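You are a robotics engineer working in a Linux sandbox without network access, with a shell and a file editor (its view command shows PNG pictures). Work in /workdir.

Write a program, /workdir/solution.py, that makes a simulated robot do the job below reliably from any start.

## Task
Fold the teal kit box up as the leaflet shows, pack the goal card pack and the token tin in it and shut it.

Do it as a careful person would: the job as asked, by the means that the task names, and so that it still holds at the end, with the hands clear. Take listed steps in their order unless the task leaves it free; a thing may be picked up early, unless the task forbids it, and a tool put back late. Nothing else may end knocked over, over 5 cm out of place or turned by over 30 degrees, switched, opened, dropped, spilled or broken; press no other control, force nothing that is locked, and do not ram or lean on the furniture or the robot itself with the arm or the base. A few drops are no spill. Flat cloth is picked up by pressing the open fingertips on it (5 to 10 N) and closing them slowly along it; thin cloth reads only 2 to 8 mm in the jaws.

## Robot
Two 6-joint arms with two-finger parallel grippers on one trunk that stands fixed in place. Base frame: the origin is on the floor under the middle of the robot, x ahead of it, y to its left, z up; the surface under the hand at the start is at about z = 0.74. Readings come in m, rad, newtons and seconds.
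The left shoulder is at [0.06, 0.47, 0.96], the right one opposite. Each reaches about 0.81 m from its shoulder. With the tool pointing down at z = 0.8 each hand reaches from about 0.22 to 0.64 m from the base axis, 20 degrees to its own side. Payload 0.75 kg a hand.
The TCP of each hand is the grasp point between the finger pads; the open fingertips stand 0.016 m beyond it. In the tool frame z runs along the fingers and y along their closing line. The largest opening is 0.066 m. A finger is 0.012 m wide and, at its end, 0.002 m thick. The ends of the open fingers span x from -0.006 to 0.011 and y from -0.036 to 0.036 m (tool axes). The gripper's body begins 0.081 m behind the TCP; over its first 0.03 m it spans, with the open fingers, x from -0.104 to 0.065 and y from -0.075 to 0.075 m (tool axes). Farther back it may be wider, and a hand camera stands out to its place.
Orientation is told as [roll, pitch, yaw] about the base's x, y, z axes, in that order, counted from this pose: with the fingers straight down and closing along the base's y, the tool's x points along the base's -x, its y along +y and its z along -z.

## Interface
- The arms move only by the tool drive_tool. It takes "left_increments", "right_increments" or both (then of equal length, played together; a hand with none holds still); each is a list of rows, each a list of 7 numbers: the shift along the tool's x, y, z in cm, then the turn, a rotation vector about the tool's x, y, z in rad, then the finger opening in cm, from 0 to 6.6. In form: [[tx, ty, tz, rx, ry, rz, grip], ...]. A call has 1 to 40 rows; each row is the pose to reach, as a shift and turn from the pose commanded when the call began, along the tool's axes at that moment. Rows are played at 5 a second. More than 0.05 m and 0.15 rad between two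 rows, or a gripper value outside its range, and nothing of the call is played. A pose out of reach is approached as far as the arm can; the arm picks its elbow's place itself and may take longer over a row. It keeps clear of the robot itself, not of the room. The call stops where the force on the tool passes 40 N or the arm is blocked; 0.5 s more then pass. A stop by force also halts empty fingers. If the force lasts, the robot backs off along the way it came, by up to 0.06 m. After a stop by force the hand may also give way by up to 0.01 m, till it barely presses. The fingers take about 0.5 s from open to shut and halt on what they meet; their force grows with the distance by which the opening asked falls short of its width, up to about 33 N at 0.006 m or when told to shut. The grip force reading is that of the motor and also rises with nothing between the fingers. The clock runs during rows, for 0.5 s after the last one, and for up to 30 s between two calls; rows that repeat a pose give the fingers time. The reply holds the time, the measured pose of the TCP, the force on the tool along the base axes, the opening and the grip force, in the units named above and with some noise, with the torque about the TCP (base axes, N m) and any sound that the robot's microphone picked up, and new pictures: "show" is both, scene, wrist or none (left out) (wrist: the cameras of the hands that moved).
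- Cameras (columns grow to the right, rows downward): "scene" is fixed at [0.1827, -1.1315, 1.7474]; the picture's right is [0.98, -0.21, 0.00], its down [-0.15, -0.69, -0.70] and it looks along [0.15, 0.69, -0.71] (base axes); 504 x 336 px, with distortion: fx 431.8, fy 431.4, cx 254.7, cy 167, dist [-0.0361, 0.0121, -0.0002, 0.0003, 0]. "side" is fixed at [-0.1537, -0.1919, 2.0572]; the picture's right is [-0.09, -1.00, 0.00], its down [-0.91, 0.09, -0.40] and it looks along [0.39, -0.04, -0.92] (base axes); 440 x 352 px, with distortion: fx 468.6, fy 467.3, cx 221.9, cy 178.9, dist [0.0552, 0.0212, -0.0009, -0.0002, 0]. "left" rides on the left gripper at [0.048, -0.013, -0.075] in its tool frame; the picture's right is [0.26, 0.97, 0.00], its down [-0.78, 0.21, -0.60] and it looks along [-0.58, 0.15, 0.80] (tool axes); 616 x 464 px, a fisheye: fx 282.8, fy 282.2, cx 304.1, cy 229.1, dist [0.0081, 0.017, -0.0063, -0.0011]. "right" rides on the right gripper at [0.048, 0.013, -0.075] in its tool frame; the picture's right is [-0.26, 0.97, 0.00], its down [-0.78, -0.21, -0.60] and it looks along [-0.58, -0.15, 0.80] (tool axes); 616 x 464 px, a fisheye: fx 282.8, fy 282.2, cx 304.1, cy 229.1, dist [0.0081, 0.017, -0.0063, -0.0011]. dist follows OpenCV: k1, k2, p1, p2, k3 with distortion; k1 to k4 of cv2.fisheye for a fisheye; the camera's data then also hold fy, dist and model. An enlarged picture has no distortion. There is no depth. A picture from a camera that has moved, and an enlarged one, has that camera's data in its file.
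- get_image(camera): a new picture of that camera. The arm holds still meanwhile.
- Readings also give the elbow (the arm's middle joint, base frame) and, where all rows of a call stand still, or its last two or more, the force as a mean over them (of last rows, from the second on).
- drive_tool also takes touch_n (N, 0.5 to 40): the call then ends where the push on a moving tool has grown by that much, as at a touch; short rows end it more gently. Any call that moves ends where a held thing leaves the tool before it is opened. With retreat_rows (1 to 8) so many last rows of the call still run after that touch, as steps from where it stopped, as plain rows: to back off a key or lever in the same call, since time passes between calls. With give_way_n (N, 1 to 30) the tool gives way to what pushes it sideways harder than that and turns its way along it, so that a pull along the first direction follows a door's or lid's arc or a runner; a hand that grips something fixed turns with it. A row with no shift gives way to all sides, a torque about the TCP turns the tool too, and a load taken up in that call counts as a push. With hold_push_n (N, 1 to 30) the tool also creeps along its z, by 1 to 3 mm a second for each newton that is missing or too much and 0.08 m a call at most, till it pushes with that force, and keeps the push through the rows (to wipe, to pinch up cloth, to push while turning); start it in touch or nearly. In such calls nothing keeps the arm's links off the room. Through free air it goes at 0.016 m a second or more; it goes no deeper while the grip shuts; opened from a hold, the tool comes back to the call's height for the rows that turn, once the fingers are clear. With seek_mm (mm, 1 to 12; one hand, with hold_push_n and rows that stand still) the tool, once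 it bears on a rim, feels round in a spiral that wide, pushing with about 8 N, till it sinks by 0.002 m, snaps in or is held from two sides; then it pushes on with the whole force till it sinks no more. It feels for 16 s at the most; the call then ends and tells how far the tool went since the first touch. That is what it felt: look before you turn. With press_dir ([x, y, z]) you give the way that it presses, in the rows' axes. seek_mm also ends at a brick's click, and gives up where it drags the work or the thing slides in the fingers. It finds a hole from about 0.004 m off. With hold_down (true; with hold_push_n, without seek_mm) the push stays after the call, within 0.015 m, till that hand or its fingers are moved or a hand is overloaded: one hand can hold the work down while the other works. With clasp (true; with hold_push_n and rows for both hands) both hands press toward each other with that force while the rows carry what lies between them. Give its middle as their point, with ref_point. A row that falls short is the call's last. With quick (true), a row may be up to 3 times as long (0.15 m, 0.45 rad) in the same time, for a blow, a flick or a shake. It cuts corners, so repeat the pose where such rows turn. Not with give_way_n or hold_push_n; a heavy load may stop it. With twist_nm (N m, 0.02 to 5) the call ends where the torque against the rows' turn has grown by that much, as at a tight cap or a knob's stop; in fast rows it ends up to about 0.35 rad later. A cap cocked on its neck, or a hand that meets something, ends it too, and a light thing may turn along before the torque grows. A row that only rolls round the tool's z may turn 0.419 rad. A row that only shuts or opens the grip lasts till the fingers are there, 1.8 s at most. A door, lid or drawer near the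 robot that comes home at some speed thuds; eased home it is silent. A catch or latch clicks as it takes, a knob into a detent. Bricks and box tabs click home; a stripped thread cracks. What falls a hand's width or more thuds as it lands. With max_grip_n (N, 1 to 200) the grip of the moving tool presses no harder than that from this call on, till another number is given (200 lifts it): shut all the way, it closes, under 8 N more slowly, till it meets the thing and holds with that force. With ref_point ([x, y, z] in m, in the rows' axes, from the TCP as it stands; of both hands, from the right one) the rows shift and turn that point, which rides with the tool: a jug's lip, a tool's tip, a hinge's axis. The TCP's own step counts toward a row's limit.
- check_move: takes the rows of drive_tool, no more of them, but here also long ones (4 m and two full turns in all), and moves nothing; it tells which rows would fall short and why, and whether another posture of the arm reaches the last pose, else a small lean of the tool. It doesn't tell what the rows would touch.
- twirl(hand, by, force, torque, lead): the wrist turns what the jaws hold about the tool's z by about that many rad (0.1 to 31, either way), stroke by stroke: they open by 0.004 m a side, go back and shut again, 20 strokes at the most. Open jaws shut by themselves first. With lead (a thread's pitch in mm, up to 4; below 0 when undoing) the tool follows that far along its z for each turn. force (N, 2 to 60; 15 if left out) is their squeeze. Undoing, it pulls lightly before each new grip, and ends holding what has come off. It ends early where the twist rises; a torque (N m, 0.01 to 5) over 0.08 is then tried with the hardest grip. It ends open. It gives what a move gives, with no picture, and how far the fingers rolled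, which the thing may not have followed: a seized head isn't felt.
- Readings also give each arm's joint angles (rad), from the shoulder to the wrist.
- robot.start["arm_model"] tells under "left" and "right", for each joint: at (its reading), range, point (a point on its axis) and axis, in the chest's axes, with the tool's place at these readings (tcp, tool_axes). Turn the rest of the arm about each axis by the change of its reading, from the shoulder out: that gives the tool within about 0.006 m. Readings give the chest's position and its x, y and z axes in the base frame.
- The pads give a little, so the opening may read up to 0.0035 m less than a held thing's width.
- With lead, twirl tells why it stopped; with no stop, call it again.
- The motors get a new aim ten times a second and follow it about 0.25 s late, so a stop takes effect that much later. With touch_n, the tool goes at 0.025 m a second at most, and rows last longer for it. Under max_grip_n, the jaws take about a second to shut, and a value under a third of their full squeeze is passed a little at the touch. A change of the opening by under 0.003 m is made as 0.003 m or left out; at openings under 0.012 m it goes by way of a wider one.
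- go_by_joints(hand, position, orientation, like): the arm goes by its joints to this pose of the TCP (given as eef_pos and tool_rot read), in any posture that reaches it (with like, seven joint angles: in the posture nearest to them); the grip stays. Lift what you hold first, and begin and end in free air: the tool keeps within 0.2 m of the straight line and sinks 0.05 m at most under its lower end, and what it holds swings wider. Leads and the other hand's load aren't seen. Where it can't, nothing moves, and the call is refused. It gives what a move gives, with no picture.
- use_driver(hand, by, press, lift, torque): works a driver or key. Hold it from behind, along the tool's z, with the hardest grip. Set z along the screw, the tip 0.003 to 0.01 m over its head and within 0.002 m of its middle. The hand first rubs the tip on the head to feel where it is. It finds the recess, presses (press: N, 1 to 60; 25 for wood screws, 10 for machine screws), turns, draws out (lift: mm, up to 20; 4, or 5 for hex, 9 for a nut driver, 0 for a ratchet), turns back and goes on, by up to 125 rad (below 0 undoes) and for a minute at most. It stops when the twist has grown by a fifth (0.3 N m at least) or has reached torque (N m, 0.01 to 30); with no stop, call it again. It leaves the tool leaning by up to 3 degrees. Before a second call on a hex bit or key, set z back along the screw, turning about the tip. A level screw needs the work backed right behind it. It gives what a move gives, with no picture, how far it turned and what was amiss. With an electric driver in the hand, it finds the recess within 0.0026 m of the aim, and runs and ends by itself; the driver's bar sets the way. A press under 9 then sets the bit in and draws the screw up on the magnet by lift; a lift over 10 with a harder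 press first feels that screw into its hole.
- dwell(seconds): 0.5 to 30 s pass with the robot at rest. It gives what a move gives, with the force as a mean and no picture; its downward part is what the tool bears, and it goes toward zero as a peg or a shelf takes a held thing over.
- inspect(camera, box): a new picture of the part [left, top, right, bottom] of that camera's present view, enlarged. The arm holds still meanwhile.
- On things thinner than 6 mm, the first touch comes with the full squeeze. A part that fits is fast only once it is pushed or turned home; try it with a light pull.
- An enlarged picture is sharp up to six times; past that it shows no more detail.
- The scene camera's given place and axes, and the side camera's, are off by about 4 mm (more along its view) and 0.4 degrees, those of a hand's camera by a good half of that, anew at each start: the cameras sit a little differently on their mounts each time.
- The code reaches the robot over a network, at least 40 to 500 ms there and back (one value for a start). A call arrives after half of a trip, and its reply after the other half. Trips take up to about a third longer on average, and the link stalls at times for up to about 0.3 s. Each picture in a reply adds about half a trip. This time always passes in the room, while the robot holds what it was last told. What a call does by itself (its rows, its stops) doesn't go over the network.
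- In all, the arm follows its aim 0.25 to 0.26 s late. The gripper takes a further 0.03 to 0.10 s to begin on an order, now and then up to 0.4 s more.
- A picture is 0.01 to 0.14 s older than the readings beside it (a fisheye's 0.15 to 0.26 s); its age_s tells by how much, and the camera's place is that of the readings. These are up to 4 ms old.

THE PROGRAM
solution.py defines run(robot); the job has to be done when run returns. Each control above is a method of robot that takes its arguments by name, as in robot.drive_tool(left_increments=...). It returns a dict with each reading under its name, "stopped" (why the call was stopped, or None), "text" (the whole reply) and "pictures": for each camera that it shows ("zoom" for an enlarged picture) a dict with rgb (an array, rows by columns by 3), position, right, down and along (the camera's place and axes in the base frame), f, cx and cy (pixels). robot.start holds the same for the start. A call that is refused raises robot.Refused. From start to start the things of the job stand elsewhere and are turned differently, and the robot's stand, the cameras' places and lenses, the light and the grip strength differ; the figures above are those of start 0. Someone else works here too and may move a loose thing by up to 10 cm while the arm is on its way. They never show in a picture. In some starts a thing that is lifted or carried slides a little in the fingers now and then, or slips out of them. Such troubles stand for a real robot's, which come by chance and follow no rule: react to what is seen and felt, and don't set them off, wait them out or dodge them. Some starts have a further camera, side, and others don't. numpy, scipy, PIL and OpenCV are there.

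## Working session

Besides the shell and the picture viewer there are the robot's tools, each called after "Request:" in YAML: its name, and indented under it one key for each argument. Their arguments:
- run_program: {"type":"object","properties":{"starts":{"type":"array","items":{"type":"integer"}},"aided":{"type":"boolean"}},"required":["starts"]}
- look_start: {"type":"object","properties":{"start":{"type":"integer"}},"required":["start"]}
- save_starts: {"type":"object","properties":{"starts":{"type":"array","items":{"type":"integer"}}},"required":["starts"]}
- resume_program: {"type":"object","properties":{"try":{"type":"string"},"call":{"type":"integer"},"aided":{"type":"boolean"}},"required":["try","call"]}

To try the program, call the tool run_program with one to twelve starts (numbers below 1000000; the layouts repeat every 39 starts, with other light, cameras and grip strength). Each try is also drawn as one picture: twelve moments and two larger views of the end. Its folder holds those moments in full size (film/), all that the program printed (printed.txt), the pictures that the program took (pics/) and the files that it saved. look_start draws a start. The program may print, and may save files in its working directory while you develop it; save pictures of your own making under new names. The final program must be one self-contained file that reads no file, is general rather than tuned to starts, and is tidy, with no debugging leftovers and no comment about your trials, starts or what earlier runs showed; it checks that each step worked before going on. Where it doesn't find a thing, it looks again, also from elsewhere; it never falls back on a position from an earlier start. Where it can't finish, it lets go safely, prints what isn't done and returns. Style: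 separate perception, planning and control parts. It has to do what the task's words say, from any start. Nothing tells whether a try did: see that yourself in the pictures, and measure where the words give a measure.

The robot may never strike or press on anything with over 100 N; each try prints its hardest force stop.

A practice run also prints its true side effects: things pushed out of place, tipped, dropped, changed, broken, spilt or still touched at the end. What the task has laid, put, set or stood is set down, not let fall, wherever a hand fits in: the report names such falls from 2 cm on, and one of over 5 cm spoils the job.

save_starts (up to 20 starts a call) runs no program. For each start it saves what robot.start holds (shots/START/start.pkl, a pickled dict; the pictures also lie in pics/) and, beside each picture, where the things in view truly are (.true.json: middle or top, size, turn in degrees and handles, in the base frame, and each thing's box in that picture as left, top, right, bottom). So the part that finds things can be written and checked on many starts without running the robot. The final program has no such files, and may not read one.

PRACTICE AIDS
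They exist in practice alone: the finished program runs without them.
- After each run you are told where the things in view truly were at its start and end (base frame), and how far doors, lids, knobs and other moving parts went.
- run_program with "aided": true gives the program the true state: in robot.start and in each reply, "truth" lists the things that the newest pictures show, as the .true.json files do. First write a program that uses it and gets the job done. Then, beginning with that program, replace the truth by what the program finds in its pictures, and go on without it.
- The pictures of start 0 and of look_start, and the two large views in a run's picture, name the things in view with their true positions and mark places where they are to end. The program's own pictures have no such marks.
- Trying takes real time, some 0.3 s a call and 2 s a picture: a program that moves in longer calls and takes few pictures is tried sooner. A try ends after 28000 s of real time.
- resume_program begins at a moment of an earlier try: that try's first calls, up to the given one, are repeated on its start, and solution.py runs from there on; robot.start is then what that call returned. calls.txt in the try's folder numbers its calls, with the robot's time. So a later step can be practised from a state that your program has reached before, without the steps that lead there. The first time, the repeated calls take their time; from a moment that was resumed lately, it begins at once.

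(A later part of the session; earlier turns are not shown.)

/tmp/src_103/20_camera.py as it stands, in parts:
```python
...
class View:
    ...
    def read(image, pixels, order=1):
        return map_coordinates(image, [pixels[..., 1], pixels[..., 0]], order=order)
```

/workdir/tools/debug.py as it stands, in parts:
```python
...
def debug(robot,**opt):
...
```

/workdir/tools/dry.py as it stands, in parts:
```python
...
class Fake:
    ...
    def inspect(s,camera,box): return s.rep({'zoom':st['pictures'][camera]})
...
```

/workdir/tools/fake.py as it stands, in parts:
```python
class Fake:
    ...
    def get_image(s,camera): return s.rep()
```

View /workdir/view/zoomsheet.png

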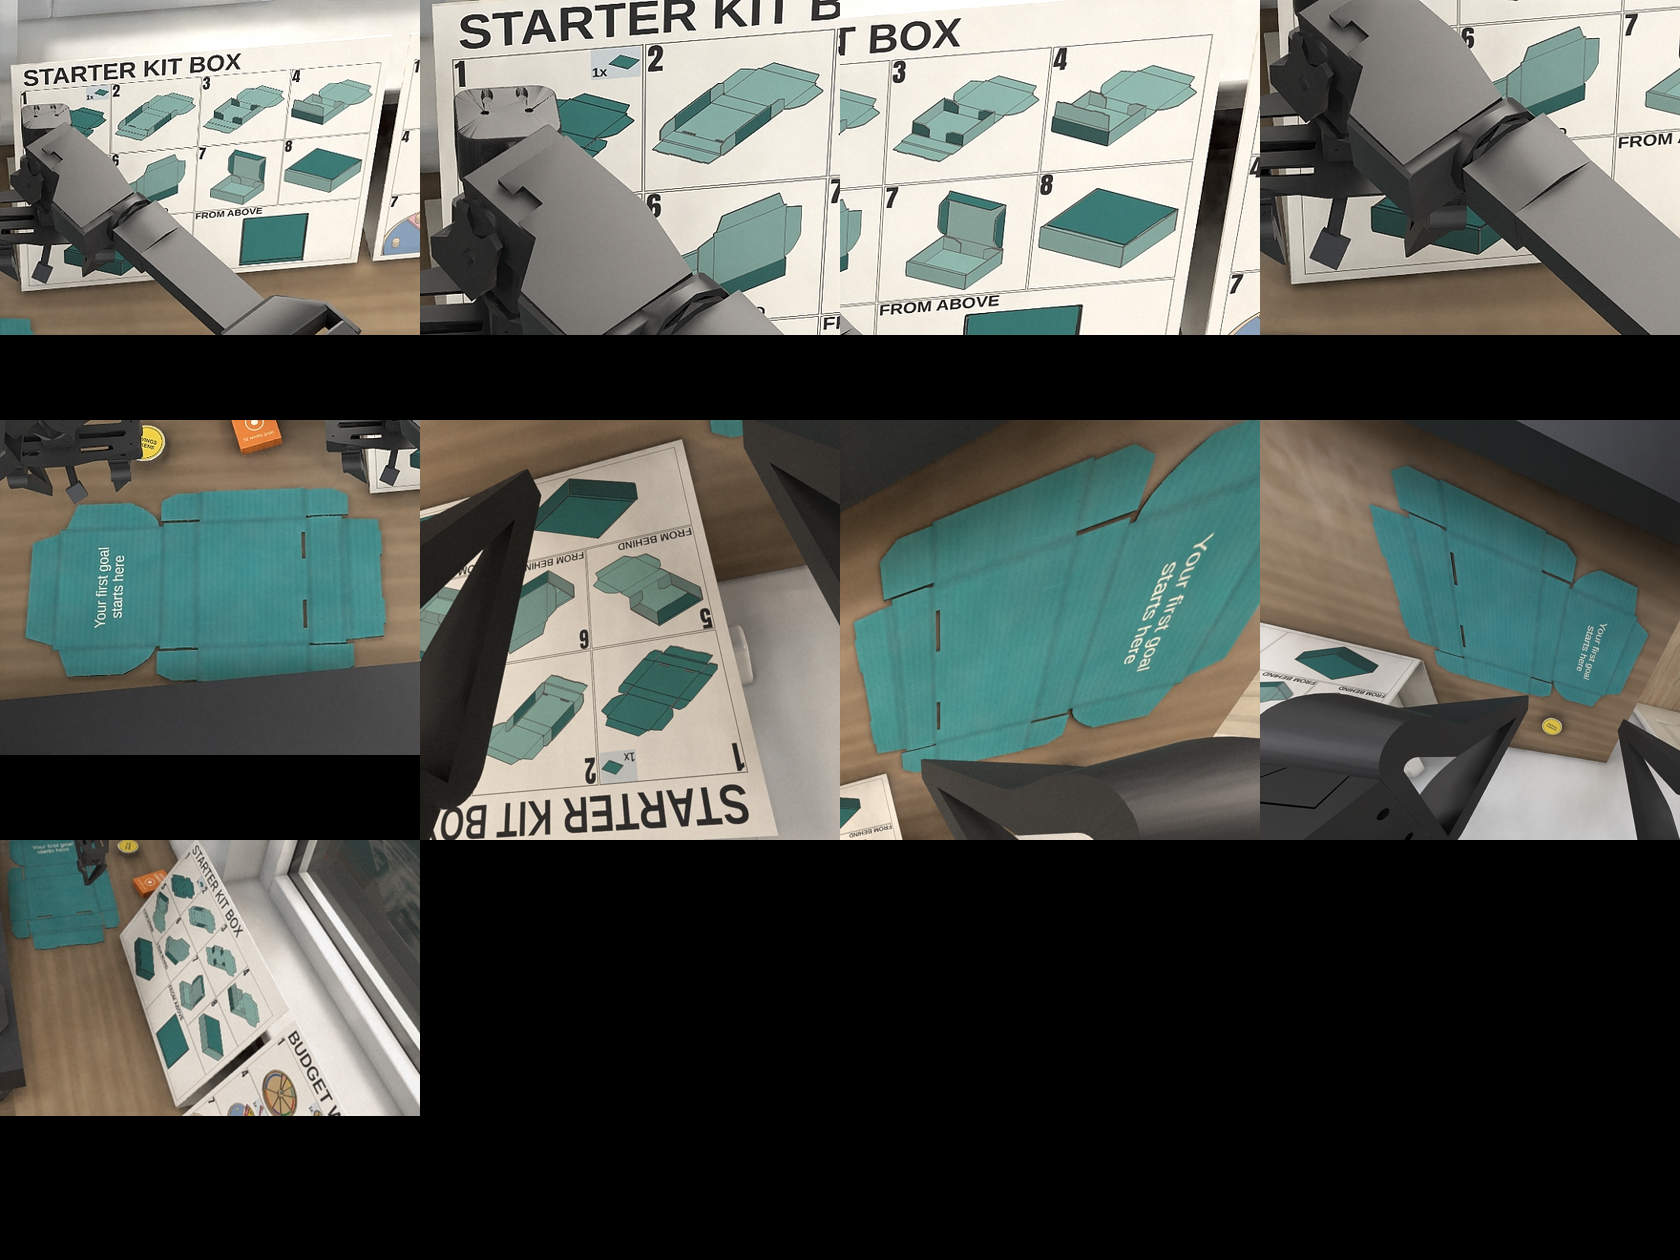

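```bash
cd /workdir && cat tools/stub.py; ls tools dev; cat dev/*.py 2>/dev/null | head -150
```

```text
exec(open('/workdir/tools/debug.py').read())
def run(robot): debug(robot)
dev:
__pycache__
arm0.py
arm1.py
arm2.py
base.py
chain.py
colours.pkl
flatfit.py
hover
model.py
state.pkl
steps.py
steps_old.py
surv

tools:
__pycache__
an4.py
an4b.py
bind.py
brief.py
brief.sh
build.py
clear.py
colour_data.py
corner.py
debug.py
dry.py
fake.py
flow.py
holder.py
hover.py
last.sh
lay.py
lib.py
loads.py
lock.sh
maps.py
marks.py
mont.py
par.sh
probe.py
replay.py
resets.py
seg.py
stub.py
sub.py
things.py
things2.py
top.py
track.py
wing_holder.py
from base import *
JI=[0,1,3,4,5,6]
class Kin:
    def __init__(s,m,chest):
        s.at=np.array(m['at'])[JI]; s.pt=np.array(m['point'])[JI]+chest; s.ax=np.array(m['axis'])[JI]
        s.ax/=np.linalg.norm(s.ax,axis=1,keepdims=True)
        s.rng=np.array(m['range'])[JI]; s.tcp=np.array(m['tcp'])+chest
        U,_,V=np.linalg.svd(np.array(m['tool_axes']).T); s.R=U@V
    def fk(s,q,jac=False):
        R=np.eye(3); t=np.zeros(3); A=[];P=[]
        for i in range(6):
            a=s.ax[i]; A.append(R@a); P.append(R@s.pt[i]+t)
            K=np.array([[0,-a[2],a[1]],[a[2],0,-a[0]],[-a[1],a[0],0]]); d=q[i]-s.at[i]
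            Q=np.eye(3)+np.sin(d)*K+(1-np.cos(d))*K@K
            t=t+R@(s.pt[i]-Q@s.pt[i]); R=R@Q
        p=R@s.tcp+t; Rt=R@s.R
        if not jac: return p,Rt
        A=np.array(A);P=np.array(P)
        return p,Rt,np.vstack([np.cross(A,p-P).T,A.T]),P
    def ik(s,p,R,q):
        q=np.array(q,float)
        for _ in range(40):
            a,B,J,_=s.fk(q,True); e=np.r_[p-a,logr(R@B.T)]
            if np.abs(e).max()<1e-6: break
            d=np.linalg.solve(J.T@J+1e-6*np.eye(6),J.T@e); q+=d*min(1,0.5/np.abs(d).max())
        return q
class Bot:
    def __init__(s,robot):
        s.r=robot; st=robot.start; s.log=[]
        s.kin={h:Kin(st['arm_model'][h],np.array([0,0,0.96])) for h in('left','right')}
        s.cmd={}; s.grip={h:0.066 for h in s.kin}; s.last=st
    def q(s,h): return np.array(s.last[h+'_joint angles'])[JI]
    def pose(s,h): return np.array(s.last[h+'_eef_pos']),rot_of(s.last[h+'_tool_rot'])
    def rec(s,r,tag):
        s.last=r; s.log.append(dict(tag=tag,cmd={h:(c[0].copy(),c[1].copy()) for h,c in s.cmd.items()},r={k:v for k,v in r.items() if k!='pictures'}))
    def joints(s,h,p,R):
        r=s.r.go_by_joints(hand=h,position=list(map(float,p)),orientation=rpy_of(R).tolist()); s.cmd[h]=(np.array(p,float),R); s.rec(r,'j'); return r
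    def rows(s,paths,**kw):
        a={}
        for h,path in paths.items():
            p0,Rc=s.cmd[h]
            a[h+'_increments']=[[*map(float,Rc.T@(p-p0)*100),*map(float,logr(Rc.T@R)),float(g*100)] for p,R,g in path]
        r=s.r.drive_tool(**a,**kw)
        for h,path in paths.items(): s.cmd[h]=(np.array(path[-1][0]),path[-1][1]); s.grip[h]=path[-1][2]
        s.rec(r,'d'); return r
    def line(s,h,p,R,g=None,v=0.02,w=0.08,n=None):
        p0,Rc=s.cmd[h]; d=logr(Rc.T@R); g=s.grip[h] if g is None else g
        n=n or int(max(1,np.ceil(max(np.linalg.norm(p-p0)/v,np.linalg.norm(d)/w))))
        return [(p0+(p-p0)*(i/n),Rc@rv(d*i/n),g) for i in range(1,n+1)]
    def save(s): pickle.dump((s.r.start['arm_model'],s.log),open('log.pkl','wb'))
from arm0 import *
np.set_printoptions(precision=1,suppress=True,linewidth=170)
CAL0={'left':np.array([0.35,0.07,-0.07,-0.97,0.07,-0.41])*D,'right':np.array([-0.99,0.82,-1.04,1.05,2.01,0.67])*D}
KP=np.array([43,265,227,10.4,37,10.4])*1.3
def att(head,lean=0,side=0):
    # head: direction of hand's front (-x), lean: fingers point toward head, side: fingers point to head+90
    return Rz(head*D)@Rx(side*D)@Ry(-lean*D)@R0
class Exp(Bot):
    def __init__(s,robot,cal=CAL0):
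        super().__init__(robot); s.cal=cal; s.sg={h:np.zeros(6) for h in s.kin}; s.qd={}; s.des={}; s.bias={h:np.zeros(6) for h in s.kin}; s.T={}; s.lpt={h:np.array([0.003,0,0.016]) for h in s.kin}; s.load={h:np.zeros(3) for h in s.kin}
        s.truth(robot.start); s.setbox()
        if os.path.exists('/workdir/dev/state.pkl') and robot.start['t']>1:
            st=pickle.load(open('/workdir/dev/state.pkl','rb')); k=min(st,key=lambda t:abs(t-robot.start['t'])); print('resume',k,robot.start['t']); s.__dict__.update(st[k])
        s.states={}
    def rec(s,r,tag):
        super().rec(r,tag); s.truth(r)
    def mark(s,name=''):
        import copy
        s.states[s.last['t']]=copy.deepcopy({k:getattr(s,k) for k in('cmd','grip','sg','qd','des','bias','T','c','Rb','load','lpt')}); pickle.dump(s.states,open('state.pkl','wb')); print('mark',name,s.last['t'])
    def truth(s,r):
        for t in r.get('truth',[]): s.T[t['name'].replace('teal kit box ','')]=t
    def setbox(s):
        b=s.T['teal kit box']; s.c=np.array([*b['centre'][:2],0.74]); s.Rb=Rz(b['yaw']*D)
    def ang(s,*names):
        b=s.T['teal kit box']; now={t['name'].replace('teal kit box ','') for t in s.last.get('truth',[])}
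        return ' '.join('%s=%s%s'%(''.join(w[0] for w in n.split()),s.T.get(n,{}).get('now'),'' if n in now else '?') for n in names)+' box %s %s %s'%(b['centre'],b['yaw'],b['tilt'])
    def err(s,h,q,sg):
        p,R,J,P=s.kin[h].fk(q,True); hand=p-R[:,2]*0.12
        M=np.array([np.cross(hand-P[j],[0,0,-1])@J[3:,j] for j in range(6)])
        sag=np.array([0,0.04,0.032,0.12,0.15,0])*M
        fr=np.array([0.0017,0.002+0.028*abs(M[1]),0.0075,0.003,0.003,0.003])
        return sag-fr*sg+s.bias[h]-J.T@np.r_[s.load[h],np.cross(R@s.lpt[h],s.load[h])]/KP
    def true(s,h):
        return s.kin[h].fk(s.q(h)+s.cal[h])
    def tip(s,h,pt):
        p,R=s.true(h); return s.Rb.T@(p+R@pt-s.c)*1000
    def W(s,uvw,Rl,pt):
        R=s.Rb@Rl; return s.c+s.Rb@np.array(uvw,float)/1000-R@pt,R
    def init(s,h,p,R):
        s.joints(h,p,R); s.qd[h]=s.kin[h].ik(p,R,s.q(h)); s.des[h]=s.kin[h].fk(s.qd[h]+s.cal[h])
    def plan(s,h,way,v=0.02,w=0.08):
        out=[]; p0,Rc=s.des[h]; g0=s.grip[h]
        for p,R,g in way:
            d=logr(Rc.T@R); n=int(max(1,np.ceil(max(np.linalg.norm(p-p0)/v,np.linalg.norm(d)/w))))
            g=g0 if g is None else g
            out+=[(p0+(p-p0)*(i/n),Rc@rv(d*i/n),g) for i in range(1,n+1)]; p0,Rc,g0=p,R,g
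        return out
    def run(s,paths,**kw):
        n=max(map(len,paths.values())); C={}
        for h,path in paths.items():
            path=path+[path[-1]]*(n-len(path)); K=s.kin[h]; C[h]=[]; ref=s.qd[h].copy(); q=s.qd[h]
            for p,R,g in path:
                q=K.ik(p,R,q+s.cal[h])-s.cal[h]
                assert np.linalg.norm(K.fk(q+s.cal[h])[0]-p)<1e-3 and q[2]>0.1 and (q>K.rng[:,0]+.03).all() and (q<K.rng[:,1]-.03).all(),('reach',h,p,q/D)
                m=np.abs(q-ref)>0.002; s.sg[h]=np.where(m,np.sign(q-ref),s.sg[h]); ref=np.where(m,q,ref)
                C[h].append((*K.fk(q-s.err(h,q,s.sg[h])),g))
            s.qd[h]=q; s.des[h]=path[-1][:2]
        for i in range(0,n,40):
            r=s.rows({h:c[i:i+40] for h,c in C.items()},**(kw if i+40>=n else {}))
            ex=[l for l in r['text'].split('\n') if (':' not in l[:45] or l.startswith('stopped') or 'sound' in l) and 'allow a turn' not in l and l]
            if r['stopped'] or ex: print('!!',r['t'],r['stopped'],ex)
        return r
    def go(s,h,uvw,Rl,pt,g=None,v=0.02,w=0.08,**kw):
        return s.run({h:s.plan(h,[(*s.W(uvw,Rl,pt),g)],v,w)},**kw)
    def path(s,h,pts,Rl,pt,g=None,v=0.004,w=0.06,**kw):
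        Rl=Rl if isinstance(Rl,list) else [Rl]*len(pts)
        return s.run({h:s.plan(h,[(*s.W(x,r,pt),g) for x,r in zip(pts,Rl)],v,w)},**kw)
    def press(s,h,F,n=3,pt=None):
        if pt is not None: s.lpt[h]=np.array(pt)
        s.load[h]=s.Rb@np.array(F,float); return s.run({h:[(*s.des[h],s.grip[h])]*n})
    def dev(s,h): return (s.q(h)-s.qd[h])*1000
    def zoom(s,cam,uvw,half):
        p=s.r.start['pictures'].get(cam) if 'pictures' in s.r.start and cam in s.r.start['pictures'] else load_pic('/workdir/shots/0/pics/000_%s.png'%cam)
        c=proj(p,s.c+s.Rb@np.array(uvw)/1000); r=s.r.inspect(camera=cam,box=[int(c[0]-half*1.3),int(c[1]-half),int(c[0]+half*1.3),int(c[1]+half)]); s.truth(r); s.last=dict(s.last,truth=r.get('truth',[])); return r
    def pic(s,cam):
        r=s.r.get_image(camera=cam); s.truth(r); s.last=dict(s.last,truth=r.get('truth',[])); return r
import os
def tipzoom(b,h,pt,half=45):
    p=load_pic('/workdir/shots/0/pics/000_%s.png'%h); st=pickle.load(open('/workdir/shots/0/start.pkl','rb'))
    X=np.array(st[h+'_eef_pos'])+rot_of(st[h+'_tool_rot'])@np.array(pt); c=proj(p,X)
    r=b.r.inspect(camera=h,box=[int(c[0]-half*1.3),int(c[1]-half),int(c[0]+half*1.3),int(c[1]+half)]); b.truth(r); b.last=dict(b.last,truth=r.get('truth',[])); return r
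from arm0 import *
import os,copy,time,sys,model
DRY=os.getcwd()=='/tmp/dry'
np.set_printoptions(precision=1,suppress=True,linewidth=170)
CAL0={'left':np.array([0.35,0.07,-0.07,-0.97,0.07,-0.41])*D,'right':np.array([-0.99,0.82,-1.04,1.05,2.01,0.67])*D}
KP=np.array([43,265,227,10.4,37,10.4])*1.3
L,Rt='left','right'
def att(head,lean=0,side=0):
    return Rz(head*D)@Rx(side*D)@Ry(-lean*D)@R0
class W:
    """waypoint: tool point pt (mm, tool) at place (mm, box), attitude R (box), grip mm, force F (N, box), v mm/row, w rad/row"""
    def __init__(s,at=None,R=None,pt=None,g=None,F=None,v=20,w=0.08,n=1): s.at,s.R,s.pt,s.g,s.F,s.v,s.w,s.n=at,R,pt,g,F,v,w,n
class Exp(Bot):
    def __init__(s,robot,cal=CAL0):
        super().__init__(robot); s.cal=cal; s.sg={h:np.zeros(6) for h in s.kin}; s.qd={}; s.des={}; s.T={}; s.ref={}
        s.lpt={h:np.array([3.,0,16]) for h in s.kin}; s.load={h:np.zeros(3) for h in s.kin}; s.states={}; s.t0=time.time()
        s.truth(robot.start); s.resumed=None
        if os.path.exists('/workdir/dev/state.pkl') and robot.start['t']>1:
            st=pickle.load(open('/workdir/dev/state.pkl','rb')); k=min(st,key=lambda t:abs(t-robot.start['t'])); print('resume',k,robot.start['t']); s.__dict__.update(copy.deepcopy(st[k])); s.states={t:v for t,v in st.items() if t<=k}
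```

```bash
cd /workdir && cat src/30_mover.py src/50_control.py
```

```text
# ======================================================================================
# Planning: waypoints
# ======================================================================================

TIP = vec(3, 0, 16)
FREE = (0, 0, 0)

Pose = namedtuple("Pose", "tcp axes grip force point")
Pose.__doc__ = "A hand's pose in the base frame, its opening, and the force that a point of it exerts."

Way = namedtuple("Way", "at axes point grip force step turn rows", defaults=(None,) * 5 + (20, 0.11, 1))
Way.__doc__ = """A waypoint in the box frame: the tool's point goes to a place with given axes, opening and force.
What is left out stays as it is; step (mm) and turn (rad) limit one row."""


class Mover:
    """Turns waypoints into rows of poses."""

    def __init__(self):
        self.work, self.clicks = Box(), 0
        self.pose = {hand: Pose(np.zeros(3), TOOL_DOWN, OPEN, np.zeros(3), TIP) for hand in HANDS}

    def goal(self, pose, way):
        point = pose.point if way.point is None else vec(*way.point)
        axes = pose.axes if way.axes is None else self.work.axes @ way.axes
        at = pose.tcp + pose.axes @ point if way.at is None else self.work.to_base(way.at)
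        force = pose.force if way.force is None else self.work.axes @ vec(*way.force)
        return Pose(at - axes @ point, axes, pose.grip if way.grip is None else way.grip, force, point)

    def legs(self, hand, ways):
        """Start, goal and number of rows for each waypoint."""
        pose, legs = self.pose[hand], []
        for way in ways:
            goal = self.goal(pose, way)
            shift = goal.tcp - pose.tcp + (goal.axes - pose.axes) @ goal.point
            size = max(way.rows, length(shift) / way.step, length((goal.force - pose.force) * (1, 1, 0.5)) / 3.5,
                       length(rotation_vector(pose.axes.T @ goal.axes)) / way.turn)
            legs.append((pose, goal, int(np.ceil(size - 1e-6))))
            pose = goal
        return legs

    @staticmethod
    def between(start, goal, share):
        axes = start.axes @ rotation(rotation_vector(start.axes.T @ goal.axes) * share)
        at = (1 - share) * (start.tcp + start.axes @ goal.point) + share * (goal.tcp + goal.axes @ goal.point)
        force = (1 - share) * start.force + share * goal.force
        return goal._replace(tcp=at - axes @ goal.point, axes=axes, force=force)

    def move(self, **ways):
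        """Move one hand or both; lists of equal length keep in step. Options of drive_tool may come along."""
        options = {key: ways.pop(key) for key in list(ways) if key not in HANDS}
        legs = {hand: self.legs(hand, ways[hand]) for hand in ways}
        counts = {hand: [leg[2] for leg in legs[hand]] for hand in ways}
        if len(ways) == 2 and len(legs[LEFT]) == len(legs[RIGHT]):
            counts = dict.fromkeys(HANDS, np.maximum(*counts.values()))
        self.play({hand: [self.between(start, goal, (i + 1) / count)
                          for (start, goal, _), count in zip(legs[hand], counts[hand]) for i in range(count)]
                   for hand in ways}, **options)

    def go(self, hand, *ways, **options):
        self.move(**{hand: ways}, **options)

    def bracing(self, hand, force=FREE, most=np.inf):
        """The waypoint for a hand that holds the box down while the other one pushes with a force.

        It eases off where it feels more than it is meant to bear.
        """
        weight = min(-self.pose[hand].force[2], most)
        weight = np.clip(weight - 0.7 * (self.load(hand) - 25), min(weight, 15), weight)
        return Way(force=(-0.6 * force[0], -0.6 * force[1], -weight))

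    def aim(self, hand):
        """Where the hand's working point is meant to be, in the box frame."""
        pose = self.pose[hand]
        return self.work.to_own(pose.tcp + pose.axes @ pose.point)


# ======================================================================================
# Control
# ======================================================================================

STIFFNESS = 1300 * np.array([43, 265, 227, 10.4, 37, 10.4])    # N mm per rad
SAG = np.array([0, 0.04, 0.032, 0.12, 0.15, 0]) / 1000         # rad per mm of the hand's lever
READING_SIGNS = {LEFT: np.ones(6), RIGHT: vec(-1, 1, 1, -1, 1, -1)}
FRICTION = np.array([0.0017, 0.002, 0.0075, 0.003, 0.003, 0.003])
MOST_ROWS, MOST_SHORT = 40, (0.012, 0.04)                      # of one call; m and rad


def point_jacobian(hand, joints, point):
    """How a point of the tool moves with each joint."""
    tcp, axes, pivots, directions = forward(hand, joints)
    return np.cross(directions, tcp + axes @ point - pivots).T


class Arm:
    """Turns true poses into commands that allow for the soft, rubbing joints."""

    def __init__(self, calibration):
        self.hand, self.calibration = calibration.hand, calibration
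        self.command = self.joints = self.anchor = self.sliding = None

    def restart(self, tcp, axes):
        self.command = Pose(tcp, axes, OPEN, np.zeros(3), TIP)
        self.joints = self.anchor = inverse(self.hand, tcp, axes)
        self.sliding = np.zeros(6)

    def resting(self, tcp, axes):
        """The command under which the arm stays at a pose that is read."""
        joints = inverse(self.hand, tcp, axes)
        return Pose(*forward(self.hand, joints - SAG * self.lever(joints))[:2], OPEN, np.zeros(3), np.zeros(3))

    def lever(self, joints):
        """The lever of the hand's weight about each joint."""
        return -point_jacobian(self.hand, joints, vec(0, 0, -120))[2]

    def joints_at(self, pose):
        joints = self.calibration.readings(pose.tcp, pose.axes)
        if (np.abs(joints - JOINT_RANGE.mean(1)) > np.ptp(JOINT_RANGE, axis=1) / 2 - 0.01).any() \
                or length(self.calibration.tool(joints)[0] - pose.tcp) > 1:
            raise Trouble(f"a pose is out of the {self.hand} arm's reach")
        return joints

    def arch(self, goal):
        """Joint angles on the way to a pose; the shoulder keeps the hand up till it is nearly there."""
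        path = np.linspace(self.joints, self.joints_at(goal), 41)
        tcps = np.array([forward(self.hand, joints)[0] for joints in path])
        first, last, shares = tcps[0, 2], tcps[-1, 2], np.linspace(0, 1, len(path))
        heights = first + (last - first) * shares ** 4 if first > last else last + (first - last) * (1 - shares) ** 4
        path[:, 1] -= np.maximum(heights - tcps[:, 2], 0) / length((tcps - SHOULDER[self.hand])[:, :2])
        return path

    def commands(self, path):
        """The poses to command, beginning with the last one, so that the hand goes through the true ones."""
        commands = [self.command]
        for pose in path:
            self.joints = joints = self.joints_at(pose)
            moved = np.abs(joints - self.anchor) > 0.002
            self.sliding = np.where(moved, np.sign(joints - self.anchor), self.sliding)
            self.anchor = np.where(moved, joints, self.anchor)
            lever = self.lever(joints)
            friction = FRICTION + vec(0, 2.8e-5 * abs(lever[1]), 0, 0, 0, 0)
            load = pose.force @ point_jacobian(self.hand, joints, pose.point) / STIFFNESS
            tcp, axes = forward(self.hand, joints - SAG * lever + friction * self.sliding + load)[:2]
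            commands.append(pose._replace(tcp=tcp, axes=axes, point=np.zeros(3)))
        self.command = commands[-1]
        return commands


def increment(first, pose):
    """A row of drive_tool."""
    row = *((pose.tcp - first.tcp) @ first.axes / 10), *rotation_vector(first.axes.T @ pose.axes), pose.grip / 10
    return [float(value) for value in row[:6]] + [float(np.clip(row[6], 0, OPEN / 10))]


def row_size(first, second):
    """A step's size as a share of the longest row."""
    return max(length(second.tcp - first.tcp) / 48, length(rotation_vector(first.axes.T @ second.axes)) / 0.145)


class Hands(Mover):
    """Plays moves on the robot."""

    def __init__(self, robot, calibrations, on_arrival):
        super().__init__()
        self.robot, self.reply, self.holding, self.on_arrival = robot, robot.start, None, on_arrival
        self.arms = {hand: Arm(calibrations[hand]) for hand in HANDS}
        self.unsure = False     # whether the robot's command may differ from the one that was sent

    def call(self, control, **arguments):
        self.reply = control(**arguments)
        self.clicks += str(self.reply.get("heard")).count("click")

    def reset(self, hand):
        """Go by joints to where the hand is, so that the robot's command is known."""
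        tcp, axes = tool_pose(self.reply, hand)
        joints, arm = inverse(hand, tcp, axes), self.arms[hand]
        self.call(self.robot.go_by_joints, hand=hand, position=(tcp / 1000).tolist(),
                  orientation=Rotation.from_matrix(axes @ TOOL_DOWN).as_euler("xyz").tolist(),
                  like=np.insert(joints * READING_SIGNS[hand], 2, 0).tolist())
        arm.restart(tcp, axes)
        self.pose[hand] = Pose(*arm.calibration.tool(joints), self.width(hand), np.zeros(3), TIP)

    def nudge(self, shifts, **options):
        """Shift hands by (base frame vector, opening), from wherever the robot has them."""
        count = int(max(length(shift) for shift, _ in shifts.values()) / 8) + 3
        rows = {}
        for hand, (shift, grip) in shifts.items():
            steps = np.linspace(0, shift @ tool_pose(self.reply, hand)[1] / 10, count)
            rows[hand + "_increments"] = [[*step.tolist(), 0, 0, 0, grip / 10] for step in steps]
        self.call(self.robot.drive_tool, **rows, **options)

    def back_off(self):
        """After a move that went wrong: set down what is held, let go, and get the hands up into free air."""
        self.call(self.robot.dwell, seconds=0.5)
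        if self.holding and self.width(self.holding) > 40:
            height = tool_pose(self.reply, self.holding)[0][2] - TABLE
            self.nudge({self.holding: (-height * UP, SHUT)}, touch_n=8)
        self.holding, self.unsure = None, False
        grips = {hand: float(min(self.width(hand) + 12, OPEN)) for hand in HANDS}
        self.nudge({hand: (8 * UP, grips[hand]) for hand in HANDS}, max_grip_n=200)
        for back, up in ((35, 10), (10, 70)):
            low = [hand for hand in HANDS if tool_pose(self.reply, hand)[0][2] < TABLE + 150]
            if low:
                self.nudge({hand: (up * UP - back * tool_pose(self.reply, hand)[1][:, 2], grips[hand]) for hand in low})
        for _ in range(ATTEMPTS):
            try:
                for hand in HANDS:
                    self.reset(hand)
                return
            except self.robot.Refused:
                self.nudge({LEFT: (vec(10, 40, 25), grips[LEFT]), RIGHT: (vec(10, -40, 25), grips[RIGHT])})
        raise Trouble("the arms are stuck")

    def recalibrated(self):
        for hand, arm in self.arms.items():
            tcp, axes = arm.calibration.tool(arm.joints)
            self.pose[hand] = self.pose[hand]._replace(tcp=tcp, axes=axes)

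    def play(self, paths, **options):
        count = max(map(len, paths.values()))
        for hand, path in paths.items():
            path += path[-1:] * (count - len(path))
            for pose in path:
                self.arms[hand].joints_at(pose)
        commands = {hand: self.arms[hand].commands(path) for hand, path in paths.items()}
        self.pose.update({hand: path[-1] for hand, path in paths.items()})
        self.send_all(commands, **options)

    def send_all(self, commands, **options):
        while commands:
            commands = self.send(commands, options)

    def send(self, commands, options):
        """Make one call; the first commands are those that the robot has. Returns what is left to send."""
        steps = [list(zip(poses, poses[1:])) for poses in commands.values()]
        parts = [1 + int(max(row_size(*step) for step in together)) for together in zip(*steps)]
        commands = {hand: poses[:1] + [self.between(a, b, (k + 1) / n) for a, b, n in zip(poses, poses[1:], parts)
                                       for k in range(n)] for hand, poses in commands.items()}
        rows = {hand + "_increments": [increment(poses[0], pose) for pose in poses[1:MOST_ROWS + 1]]
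                for hand, poses in commands.items()}
        last = sum(parts) <= MOST_ROWS
        try:
            self.call(self.robot.drive_tool, **rows, **{k: v for k, v in options.items() if last or k != "show"})
        except self.robot.Refused as refusal:
            raise Stopped(str(refusal)) from refusal
        stop = self.reply["stopped"] or ""
        if "left the tool" in stop and not self.holding:
            # A panel has come away from the fingers, as it may; the robot now holds both hands where they are.
            row = min(int(re.search(r"row (\d+)", stop)[1]), sum(parts))
            self.send_all({hand: [arm.resting(*tool_pose(self.reply, hand)),
                                  commands[hand][row] if hand in commands else arm.command]
                           for hand, arm in self.arms.items()})
            return {hand: poses[row:] for hand, poses in commands.items() if poses[row + 1:]}
        shortfalls = re.findall(r"short by ([\d.]+) m and ([\d.]+) rad", self.reply["text"])
        if stop or (np.array(shortfalls, float).reshape(-1, 2) > MOST_SHORT).any():
            raise Stopped(stop or "the robot could not follow a move")
        self.unsure |= "out of reach" in self.reply["text"]
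        return {} if last else {hand: poses[MOST_ROWS:] for hand, poses in commands.items()}

    def travel(self, rest=0, **ways):
        """Go through free air by the joints, staying high on the way; options of drive_tool may come along."""
        if self.unsure:
            self.back_off()
        options = {key: ways.pop(key) for key in list(ways) if key not in HANDS}
        goals = {hand: self.goal(self.pose[hand], way) for hand, way in ways.items()}
        arches = {hand: self.arms[hand].arch(goal) for hand, goal in goals.items()}
        sizes = []
        for hand, arch in arches.items():
            poses = [self.arms[hand].calibration.tool(joints) for joints in arch]
            sizes.append([max(length(b - a) / 28, length(rotation_vector(axes_a.T @ axes_b)) / 0.115, 1e-4)
                          for (a, axes_a), (b, axes_b) in zip(poses, poses[1:])])
        covered = np.r_[0, np.cumsum(np.max(sizes, 0))]
        count = int(covered[-1]) + 1
        marks = covered[-1] * np.r_[np.arange(1, count) / count, 1 - 0.3 / count, np.ones(1 + rest)]
        self.play({hand: [Pose(*self.arms[hand].calibration.tool(joints), *goals[hand][2:])
                          for joints in np.transpose([np.interp(marks, covered, joint) for joint in arch.T])]
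                   for hand, arch in arches.items()}, **options)
        # The robot may drop its command after a jolt without a word; the hands then miss their aims.
        self.unsure |= rest > 0 and max(length(self.tip(hand) - self.aim(hand)) for hand in ways) > 10

    def approach(self, **ways):
        """Go to where a step begins, and have the cameras check what lies below."""
        self.travel(rest=1, show="wrist", **ways)
        self.on_arrival([(hand, self.reply["pictures"][hand]) for hand in ways])

    def width(self, hand):
        return 1000 * self.reply[hand + "_width"]

    def load(self, hand):
        return length(vec(*self.reply[hand + "_force"]))

    def tip(self, hand):
        """Where the hand's working point has got to, in the box frame."""
        tcp, axes = self.arms[hand].calibration.tool(inverse(hand, *tool_pose(self.reply, hand)))
        return self.work.to_own(tcp + axes @ self.pose[hand].point)

    def missing(self, hand):
        """The force that would bring the working point to its aim, in box axes."""
        jacobian = point_jacobian(hand, self.arms[hand].joints, self.pose[hand].point)
        compliance = jacobian / STIFFNESS @ jacobian.T + 0.3 * np.eye(3)
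        return np.linalg.solve(compliance, self.work.axes @ (self.aim(hand) - self.tip(hand))) @ self.work.axes
```

```bash
cd /workdir && cmp solution.py runs/103_start20/solution.py && echo "solution = validated"; diff -rq src /tmp/src_103 && echo "src unchanged"; cat tools/debug.py; cat tools/wing_holder.py | head -40
```

```text
solution = validated
src unchanged
exec(open('/workdir/tools/lib.py').read())
import copy,traceback,types
OPT=dict(truth_angles=False,stop=99,verbose=(),resume=None,first=None)
SHORT={'front wall':'fw','wall top':'wt','inner wall':'iw','back wall':'bw','lid':'lid','flap':'flap','far side':'Fs','near side':'Ns','far front ear':'Ffe','near front ear':'Nfe','far back ear':'Fbe','near back ear':'Nbe','far wing':'Fw','near wing':'Nw'}
def tname(h): return 'teal kit box '+h.replace('far','right').replace('near','left').replace('wing','lid wing').replace('flap','lid flap')
I=lambda a: ' '.join('%d'%round(x) for x in a)
class Spy:
    def __init__(s,r): s.r=r; s.start=r.start; s.Refused=r.Refused; s.T={}; s.age={}; s.n=0; s.t=r.start['t']; s.note(r.start)
    def note(s,r):
        s.t=r.get('t',s.t)
        for t in r.get('truth',[]): s.T[t['name']]=t; s.age[t['name']]=s.t
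        for l in r.get('text','').split('\n'):
            if 'out of reach' in l: print('   !',s.t,l[:170])
        odd=[k for k in r if not k.startswith(('left','right','chest')) and k not in('stopped','text','t','pictures','truth','heard','arm_model','taken','stops so far','head pan, tilt')]
        if odd and s.n: print('   keys',s.t,[(k[:60],str(r[k])[:60]) for k in odd])
        if r.get('heard'): print('   heard',s.t,str(r['heard'])[:80])
        return r
    def __getattr__(s,k):
        def f(**a): s.n+=1; return s.note(getattr(s.r,k)(**a))
        return f
    def angle(s,h,fresh=3): n=tname(h); return s.T[n]['now'] if n in s.T and s.t-s.age[n]<fresh else None
    def angles(s,hs,fresh=3): return ' '.join('%s=%s'%(SHORT[h],'?' if s.angle(h,fresh) is None else round(s.angle(h,fresh))) for h in hs)
    def box(s): b=s.T.get('teal kit box'); return '(%s z%d t%d)'%(I(place_of(b)),b['centre'][2]*1000-741,b['tilt']) if b else ''
_photograph,_look,_fold,_slide_box,_shift,_survey,_play,_track,_pack=Job.photograph,Job.look,Job.fold,Job.slide_box,Job.shift_thing,Job.survey,Hands.play,track_box,Job.pack
LOG=[]; PICS=[]
def photograph(s,*ways): P=_photograph(s,*ways); PICS.extend(P); return P
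def track_box(views,guess,loose=(),*a,**k):
    R=JOB.hands.robot; true={h:R.angle(h,6) for h in HINGES}
    LOG.append(dict(t=R.t,pics=[(h,dict(p,rgb=cv2.imencode('.png',np.asarray(p['rgb']))[1])) for h,p in PICS[-len(views):]],guess=guess.state.copy(),loose=list(loose),true=true,T=copy.deepcopy(R.T),before=JOB.box.state.copy())); del PICS[:-8]
    b=_track(views,guess,loose,*a,**k)
    bad=['%s=%d/%d'%(SHORT[h],b[h],true[h]) if true[h] is not None else '%s=%d'%(SHORT[h],b[h]) for h in HINGES if h in loose or (true[h] is not None and h not in b.held() and (abs(true[h]-b[h])>7.5 or abs(true[h]-guess[h])>9))]
    print('  %.0f see (%s) moved (%s) true%s'%(R.t,I(b.place),I(b.place-guess.place),R.box()),*bad,'s%d'%(100*teal_share(views,b)))
    if OPT['truth_angles']:
        b=b.folded({h:guess[h] if a is None else a for h,a in true.items()}); b=fit_box(views,b,np.r_[20,20,8,np.full(len(HINGES),.3)],(6,4,3,2)).box
    return b
_check=Job.check_box
def check_box(s,pictures):
    a=overlap(s.views(pictures),s.box)
    if a<.6: print('  overlap %d'%(100*a))
    _check(s,pictures)
Job.check_box=check_box; HOV=[]
def mark(s,name):
    R=s.hands.robot; st=dict(box=s.box.state.copy(),room=tuple(s.room),things={n:(t.place,t.base) for n,t in s.things.items()},finished=s.finished,
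        cal={h:vars(c) for h,c in s.calibrations.items()},arms={h:{k:tuple(v) if k=='command' else v for k,v in vars(a).items() if k!='calibration'} for h,a in s.hands.arms.items()},pose={h:tuple(p) for h,p in s.hands.pose.items()},extra={k:getattr(s,k) for k in getattr(s,'KEEP',())})
    MARKS[round(R.t,2)]=(name,copy.deepcopy(st)); save()
def save(all=False): pickle.dump(MARKS,open('marks.pkl','wb')); all and pickle.dump(HOV,open('hov.pkl','wb')); all and pickle.dump((LOG,{h:vars(c) for h,c in JOB.calibrations.items()}),open('looks.pkl','wb'))
def restore(s,st):
    s.box=Box(st['box']); s.room=Room(*st['room']); s.finished=st['finished']+OPT.get('shift',0); s.planner=Planner(s.room); vars(s).update(st['extra'])
    for n,(p,b) in st['things'].items(): s.things[n]=s.things[n].moved(p,b)
    for h in HANDS: vars(s.calibrations[h]).update(st['cal'][h]); vars(s.hands.arms[h]).update(st['arms'][h]); s.hands.pose[h]=Pose(*st['pose'][h]); a=s.hands.arms[h]; a.command=Pose(*a.command[:2],OPEN,np.zeros(3),TIP)
class Enough(Exception): pass
def once(job):
    st=STAGES[job.finished]; job.hands.work=job.box; OPT['verbose']=(job.finished,); job.attempt(st.act,job.hands,0); job.look(st.expected(job.box),st.goals)
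def staged(f):
    def g(s,stages):
        mark(s,'%d %s'%(s.finished,stages[0].name))
        if s.finished>=OPT['stop']: raise Enough
        print('%d %s'%(s.finished,stages[0].name)); f(s,stages)
    return g
_act=Stage.act
def act(s,hands,more=0):
    if isinstance(hands,Hands): mark(JOB,'%d act'%JOB.finished); print('  act m%d more %d'%(JOB.planner.margin(s,JOB.box.place,JOB.loose_things()),more)); hands.verbose=list(dict.fromkeys(list(s.goals)+OPT.get('watch',[]))) if JOB.finished in OPT['verbose'] else None
    try: return _act(s,hands,more)
    finally: hands.verbose=None
def play(s,paths,**o):
    v=getattr(s,'verbose',None)
    try: _play(s,paths,**o)
    finally:
        R=s.robot; TR.write('%d %.1f %s '%(R.n,R.t,next((f.name for f in traceback.extract_stack()[::-1] if f.name not in('play','move','go','travel','approach','g','<lambda>')),''))+' '.join('%s(%s)e(%s)f(%s)w%d F(%s)g%d'%(h[0],I(s.aim(h)),I(s.tip(h)-s.aim(h)),I(s.pose[h].force@s.work.axes),s.width(h),I(vec(*s.reply[h+'_force'])@s.work.axes),s.reply[h+'_finger_force']) for h in paths)+(' STOP '+s.reply['stopped'][:32] if s.reply.get('stopped') else '')+'\n')
        if v:
            R=s.robot; [R.get_image(camera=c) for c in OPT.get('camera',RIGHT).split()]; b=R.T.get('teal kit box')
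            print('    %.1f'%R.t,*['%s(%s)e(%s)f(%s)w%d'%(h[0],I(s.aim(h)),I(s.tip(h)-s.aim(h)),I(s.pose[h].force@s.work.axes),s.width(h))+OPT.get('forces',0)*(' F(%s)g%d'%(I(vec(*s.reply[h+'_force'])@s.work.axes),s.reply[h+'_finger_force'])) for h in paths],R.angles(v,1.5),R.box())
def slide_box(s,place,*a): print('  slide to (%s)'%I(place)); return _slide_box(s,place,*a)
def loud(f,key):
    def g(hands,*a,**k):
        hands.verbose=OPT.get('watch',['lid']) if key in OPT['verbose'] and isinstance(hands,Hands) else None
        try: return f(hands,*a,**k)
        finally: hands.verbose=None
    return g
slide,transfer,tow=loud(slide,'slide'),loud(transfer,'transfer'),loud(tow,'tow')
def shift_thing(s,x):
    mark(s,'%d shift'%s.finished); print('  %s %s %s p%d (%s)>(%s) m%d'%(x.thing.name,x.hold.hand,'grip' if x.hold.grips else 'press',tilt(x.hold),I(x.thing.place),I(x.place),x.score)); _shift(s,x)
    t=s.things[x.thing.name]; T=s.hands.robot.T.get(t.name); print('   now (%s) own (%s)'%(I(t.place),I(s.box.to_own(t.origin))),'true (%s) z%d'%(I(place_of(T)),T['centre'][2]*1000-749) if T else '')
def survey(s): _survey(s); print('%.0f room'%s.hands.robot.t,I(s.room),'box',I(s.box.place),s.hands.robot.box(),*['(%s)'%I(t.place) for t in s.things.values()])
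Job.photograph,Job.fold,Job.pack,Job.slide_box,Job.shift_thing,Job.survey,Hands.play,Stage.act=photograph,staged(_fold),staged(_pack),slide_box,shift_thing,survey,play,act
def debug(robot,**opt):
    global JOB,MARKS,TR
    TR=open('trace.txt','w',buffering=1)
    OPT.update(opt); sys.stdout=open('out.txt','w',buffering=1); R=Spy(robot); MARKS={}; t0=time.time()
    if R.t>1:
        import glob; here=np.r_[tuple(tool_pose(R.start,h)[0] for h in HANDS)]
        Ms=[pickle.load(open(f,'rb')) for r in OPT['resume'].split() for f in glob.glob('/workdir/runs/%s*/marks.pkl'%r)]
        off=lambda M,t: abs(t-R.t)+length(np.r_[tuple(M[t][1]['pose'][h][0] for h in HANDS)]-here)/200
        M,k=min(((M,t) for M in Ms for t in M),key=lambda p:off(*p)); assert abs(k-R.t)<.6,(k,R.t)
        R.start=dict(R.start,pictures=start(0)['pictures']); JOB=Job(R); restore(JOB,M[k][1]); MARKS={t:v for t,v in M.items() if t<=k}
    else: JOB=Job(R)
    try: (OPT['first'] or Job.work)(JOB); print('DONE')
    except Enough: pass
    except Exception as e: print('EXC',repr(e)[:300],[(f.name,f.lineno) for f in traceback.extract_tb(e.__traceback__)][1:])
    save(True); print('t %.0f wall %.0f cpu %.0f calls %d'%(R.t,time.time()-t0,time.process_time(),R.n))
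exec(open('/workdir/tools/lib.py').read())
sys.path.insert(0,'/workdir/dev'); import model
def cloud(p,part=None):
    x=model.hand(p.grip); return (np.vstack(list(x.values())) if part is None else x[part])@p.axes.T+p.tcp
box=Box()
for st in STAGES[:9]: box=st.expected(box)
# tipped box walls
b=box.folded({'lid':18}); P=np.vstack([b.points(),b.outline()])-(0,LID_V,TABLE); P=P@about(0,-18).T+(0,LID_V,TABLE); W=cKDTree(P[P[:,2]>TABLE+6])
room=room0(0)
for s in(-1,1):
    r=Rehearsal(box); fold_wing(r,s,185); L=r.poses[LEFT]
    T=cKDTree(np.vstack([cloud(p)[::3] for p in L[::2]])); C=cKDTree(np.vstack([cloud(p)[::3]+LEAD*p.force for p in L[::2]]))
    res=[]
    for ang in [(0,0,26),(0,0,33),(0,0,40),(0,10*s,30),(0,-10*s,30),(90,25,0),(90,32,0),(60,28,0),(120,28,0),(45,20,20),(-45,-20,20),(30,15,25),(-30,-15,25)]:
      for u in(-10,0,10):
        for v in(175,183,190):
            way=Way((u,v,2),attitude(*ang),fingertip(ang[1]),SHUT); p=r.goal(r.pose[RIGHT],way); X=cloud(p)[::2]
            d=T.query(X,distance_upper_bound=50)[0].min(); dc=min(C.query(X+(0,0,-k),distance_upper_bound=50)[0].min() for k in(0,20)); db=W.query(cloud(p,'body'),distance_upper_bound=50)[0].min()
            res.append((round(min(d,dc+4,db,50)),round(min(d,50)),round(min(dc,50)),round(min(db,50)),ang,u,v))
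    print(s)
    for v in(175,183,190): print(' ',*[x for x in sorted(res,reverse=True) if x[-1]==v][:4])
```

```bash
cd /workdir && ls runs | tail -32; cat runs/103_start24/printed.txt; ls runs/103_start24 | head; grep -n -i "stop" runs/103_start24/calls.txt | head; head -5 runs/103_start24/calls.txt | cut -c1-300
```

```text
099_start44
099_start48
099_start52
099_start54
099_start81
099_start84
099_start85
099_start87
100_start41
101_start47
101_start48
101_start49
101_start53
101_start55
101_start87
102_start41
102_start43
102_start52
102_start53
102_start81
102_start87
103_start20
103_start21
103_start22
103_start23
103_start24
103_start25
103_start26
103_start27
103_start28
103_start29
104_start44
Trying again: stopped in row 8 (left hand): the force on the tool passed its limit at 40 N (the readings are from after the stop); the commanded pose is now the measured one
The box is folded, packed and shut.
calls.txt
film
film.png
pics
printed.txt
solution.py
1 0.8 s go_by_joints
2 1.6 s go_by_joints
3 3.7 s drive_tool
4 8.2 s drive_tool
5 11.6 s drive_tool
```

```bash
cd /workdir && for f in runs/*/trace.txt; do if grep -q "fold_wing.*STOP" $f; then echo "== $f"; n=$(grep -n "fold_wing.*STOP" $f | head -1 | cut -d: -f1); sed -n "$((n-7)),$((n))p" $f | cut -c1-190; fi; done
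```

```text
== runs/091_start18/trace.txt
309 826.3 swing l(94 220 25)e(1 0 1)f(0 0 0)w48 F(10 -6 -6)g0 r(0 176 2)e(1 0 1)f(0 0 -21)w0 F(-3 0 23)g23
310 827.5 swing l(86 220 28)e(-2 -2 2)f(-2 0 -1)w42 F(10 -6 -5)g0 r(0 176 2)e(1 0 1)f(1 0 -21)w0 F(-2 2 25)g23
311 828.8 swing l(78 220 29)e(-7 -3 -2)f(-4 0 -3)w38 F(10 -5 -4)g0 r(0 176 2)e(1 0 1)f(2 0 -21)w0 F(-3 1 24)g24
312 830.4 swing l(63 220 23)e(-10 4 -9)f(-3 0 -7)w38 F(8 -4 -2)g0 r(0 176 2)e(1 1 1)f(2 0 -21)w0 F(-1 2 25)g24
313 832.0 swing l(54 220 12)e(-1 4 1)f(3 -1 -8)w38 F(-6 10 22)g0 r(0 176 2)e(1 0 1)f(-2 1 -21)w0 F(4 3 20)g24
314 832.9 swing l(53 220 11)e(0 4 1)f(5 -2 -10)w38 F(-11 13 27)g0 r(0 176 2)e(1 0 1)f(-3 1 -21)w0 F(3 1 19)g24
315 836.2 overfold l(87 220 46)e(-7 2 -4)f(0 0 0)w41 F(-11 10 2)g1 r(0 176 2)e(1 0 1)f(0 0 -21)w0 F(-3 -1 21)g24
316 838.2 fold_wing l(100 250 130)e(-27 -26 -89)f(0 0 0)w40 F(0 1 3)g0 r(0 176 2)e(1 1 1)f(0 0 -21)w0 F(-2 -2 5)g25 STOP stopped in row 7 (left hand): th
== runs/096_start44/trace.txt
328 1015.4 swing l(106 220 11)e(3 2 -1)f(-2 0 3)w56 F(10 -5 -12)g2 r(0 176 2)e(2 -1 0)f(1 0 -21)w0 F(0 3 23)g26
329 1016.8 swing l(103 220 16)e(1 2 1)f(-4 0 3)w56 F(9 -2 -9)g2 r(0 176 2)e(2 -1 0)f(2 0 -21)w0 F(-6 0 24)g25
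330 1018.1 swing l(98 220 22)e(-1 2 -1)f(-5 -1 1)w53 F(10 -3 -7)g1 r(0 176 2)e(2 -1 0)f(3 1 -21)w0 F(-2 2 24)g25
331 1019.4 swing l(91 220 26)e(-6 -3 2)f(-5 -2 -1)w46 F(8 -4 -4)g0 r(0 176 2)e(3 -1 0)f(3 1 -21)w0 F(0 5 25)g25
332 1021.2 swing l(76 220 29)e(-24 -2 -3)f(-5 -2 -5)w39 F(4 -4 -3)g0 r(0 176 2)e(3 -1 0)f(3 1 -21)w0 F(-3 1 26)g26
333 1023.5 swing l(57 220 17)e(-5 3 -6)f(2 -2 -10)w38 F(-3 2 12)g0 r(0 176 2)e(3 -1 0)f(-1 1 -20)w0 F(5 2 20)g25
334 1026.5 overfold l(87 220 46)e(-7 2 -6)f(0 0 0)w40 F(-8 7 2)g1 r(0 176 2)e(3 -1 0)f(0 0 -20)w0 F(2 4 22)g25
335 1028.7 fold_wing l(100 250 130)e(-26 -19 -89)f(0 0 0)w40 F(-4 3 2)g0 r(0 176 2)e(0 3 0)f(0 0 -20)w0 F(2 2 0)g25 STOP stopped in row 7 (left hand): th
```

```bash
cd /workdir && python3 - <<'E'
import glob,re,numpy as np
rows=[]
for f in sorted(glob.glob('runs/*/trace.txt')):
    L=open(f).read().split('\n')
    for i,l in enumerate(L):
        p=l.split()
        if len(p)>2 and p[2]=='overfold' and i+1<len(L) and ' fold_wing ' in L[i+1]:
            m=re.search(r'l\((-?\d+) (-?\d+) (-?\d+)\)e\((-?\d+) (-?\d+) (-?\d+)\)',l); a=list(map(int,m.groups()))
            pk=re.search(r'l\((-?\d+) (-?\d+) (-?\d+)\)e\((-?\d+) (-?\d+) (-?\d+)\)',L[i-1]); b=list(map(int,pk.groups()))
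            s=np.sign(a[0]); rows.append((f[5:16],int(s),-s*a[3],a[5],'STOP' in L[i+1],b))
from collections import Counter
for s in(-1,1):
    print(s,sorted(Counter((int(r[2]),r[4]) for r in rows if r[1]==s).items()))
for r in rows:
    if r[2]>3 or r[4]: print(r)
E
```

```text
-1 [((-2, False), 3), ((-1, False), 12), ((0, False), 20), ((1, False), 6), ((2, False), 1)]
1 [((0, False), 8), ((1, False), 20), ((2, False), 8), ((3, False), 4), ((7, True), 2)]
('091_start18', 1, np.int64(7), -4, True, [53, 220, 11, 0, 4, 1])
('096_start44', 1, np.int64(7), -6, True, [57, 220, 17, -5, 3, -6])
```

```bash
cd /workdir && sed -n 333,336p runs/096_start44/calls.txt; sed -n 314,317p runs/091_start18/calls.txt; ls runs/096_start44/pics | grep -o '_[a-z]*\.png' | sort | uniq -c; cat > solution.py <<'E'
exec(open('/workdir/tools/debug.py').read())
def run(robot):
    st=robot.start; print(st['t'],st['left_eef_pos'],st['left_force'],st['left_width'])
    P=np.array(st['left_eef_pos'])
    for cam in ('left','right','scene','side'):
        try: p=robot.get_image(camera=cam)['pictures'][cam]
        except robot.Refused: continue
        d=P-np.array(p['position']); x,y,z=d@np.array(p['right']),d@np.array(p['down']),d@np.array(p['along'])
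        if cam in('left','right'):
            r=np.hypot(x,y); th=np.arctan2(r,z); c=p['cx']+p['f']*th*x/r,p['cy']+p['f']*th*y/r; h=90
        else: c=p['cx']+p['f']*x/z,p['cy']+p['f']*y/z; h=35
        H,W=p['rgb'].shape[:2]; c=np.clip(c,(h,h),(W-h,H-h))
        r=robot.inspect(camera=cam,box=[int(c[0]-h),int(c[1]-h),int(c[0]+h),int(c[1]+h)])
        print(cam,[(t['name'][13:],t.get('now')) for t in r.get('truth',[]) if 'wing' in t['name'] or 'flap' in t['name']])
E
```

```text
333 1023.5 s drive_tool
334 1026.5 s drive_tool
335 1028.7 s drive_tool
336 1030.1 s dwell
314 832.9 s drive_tool
315 836.2 s drive_tool
316 838.2 s drive_tool
317 839.4 s dwell
    124 _left.png
    124 _right.png
      1 _scene.png
      1 _side.png
```

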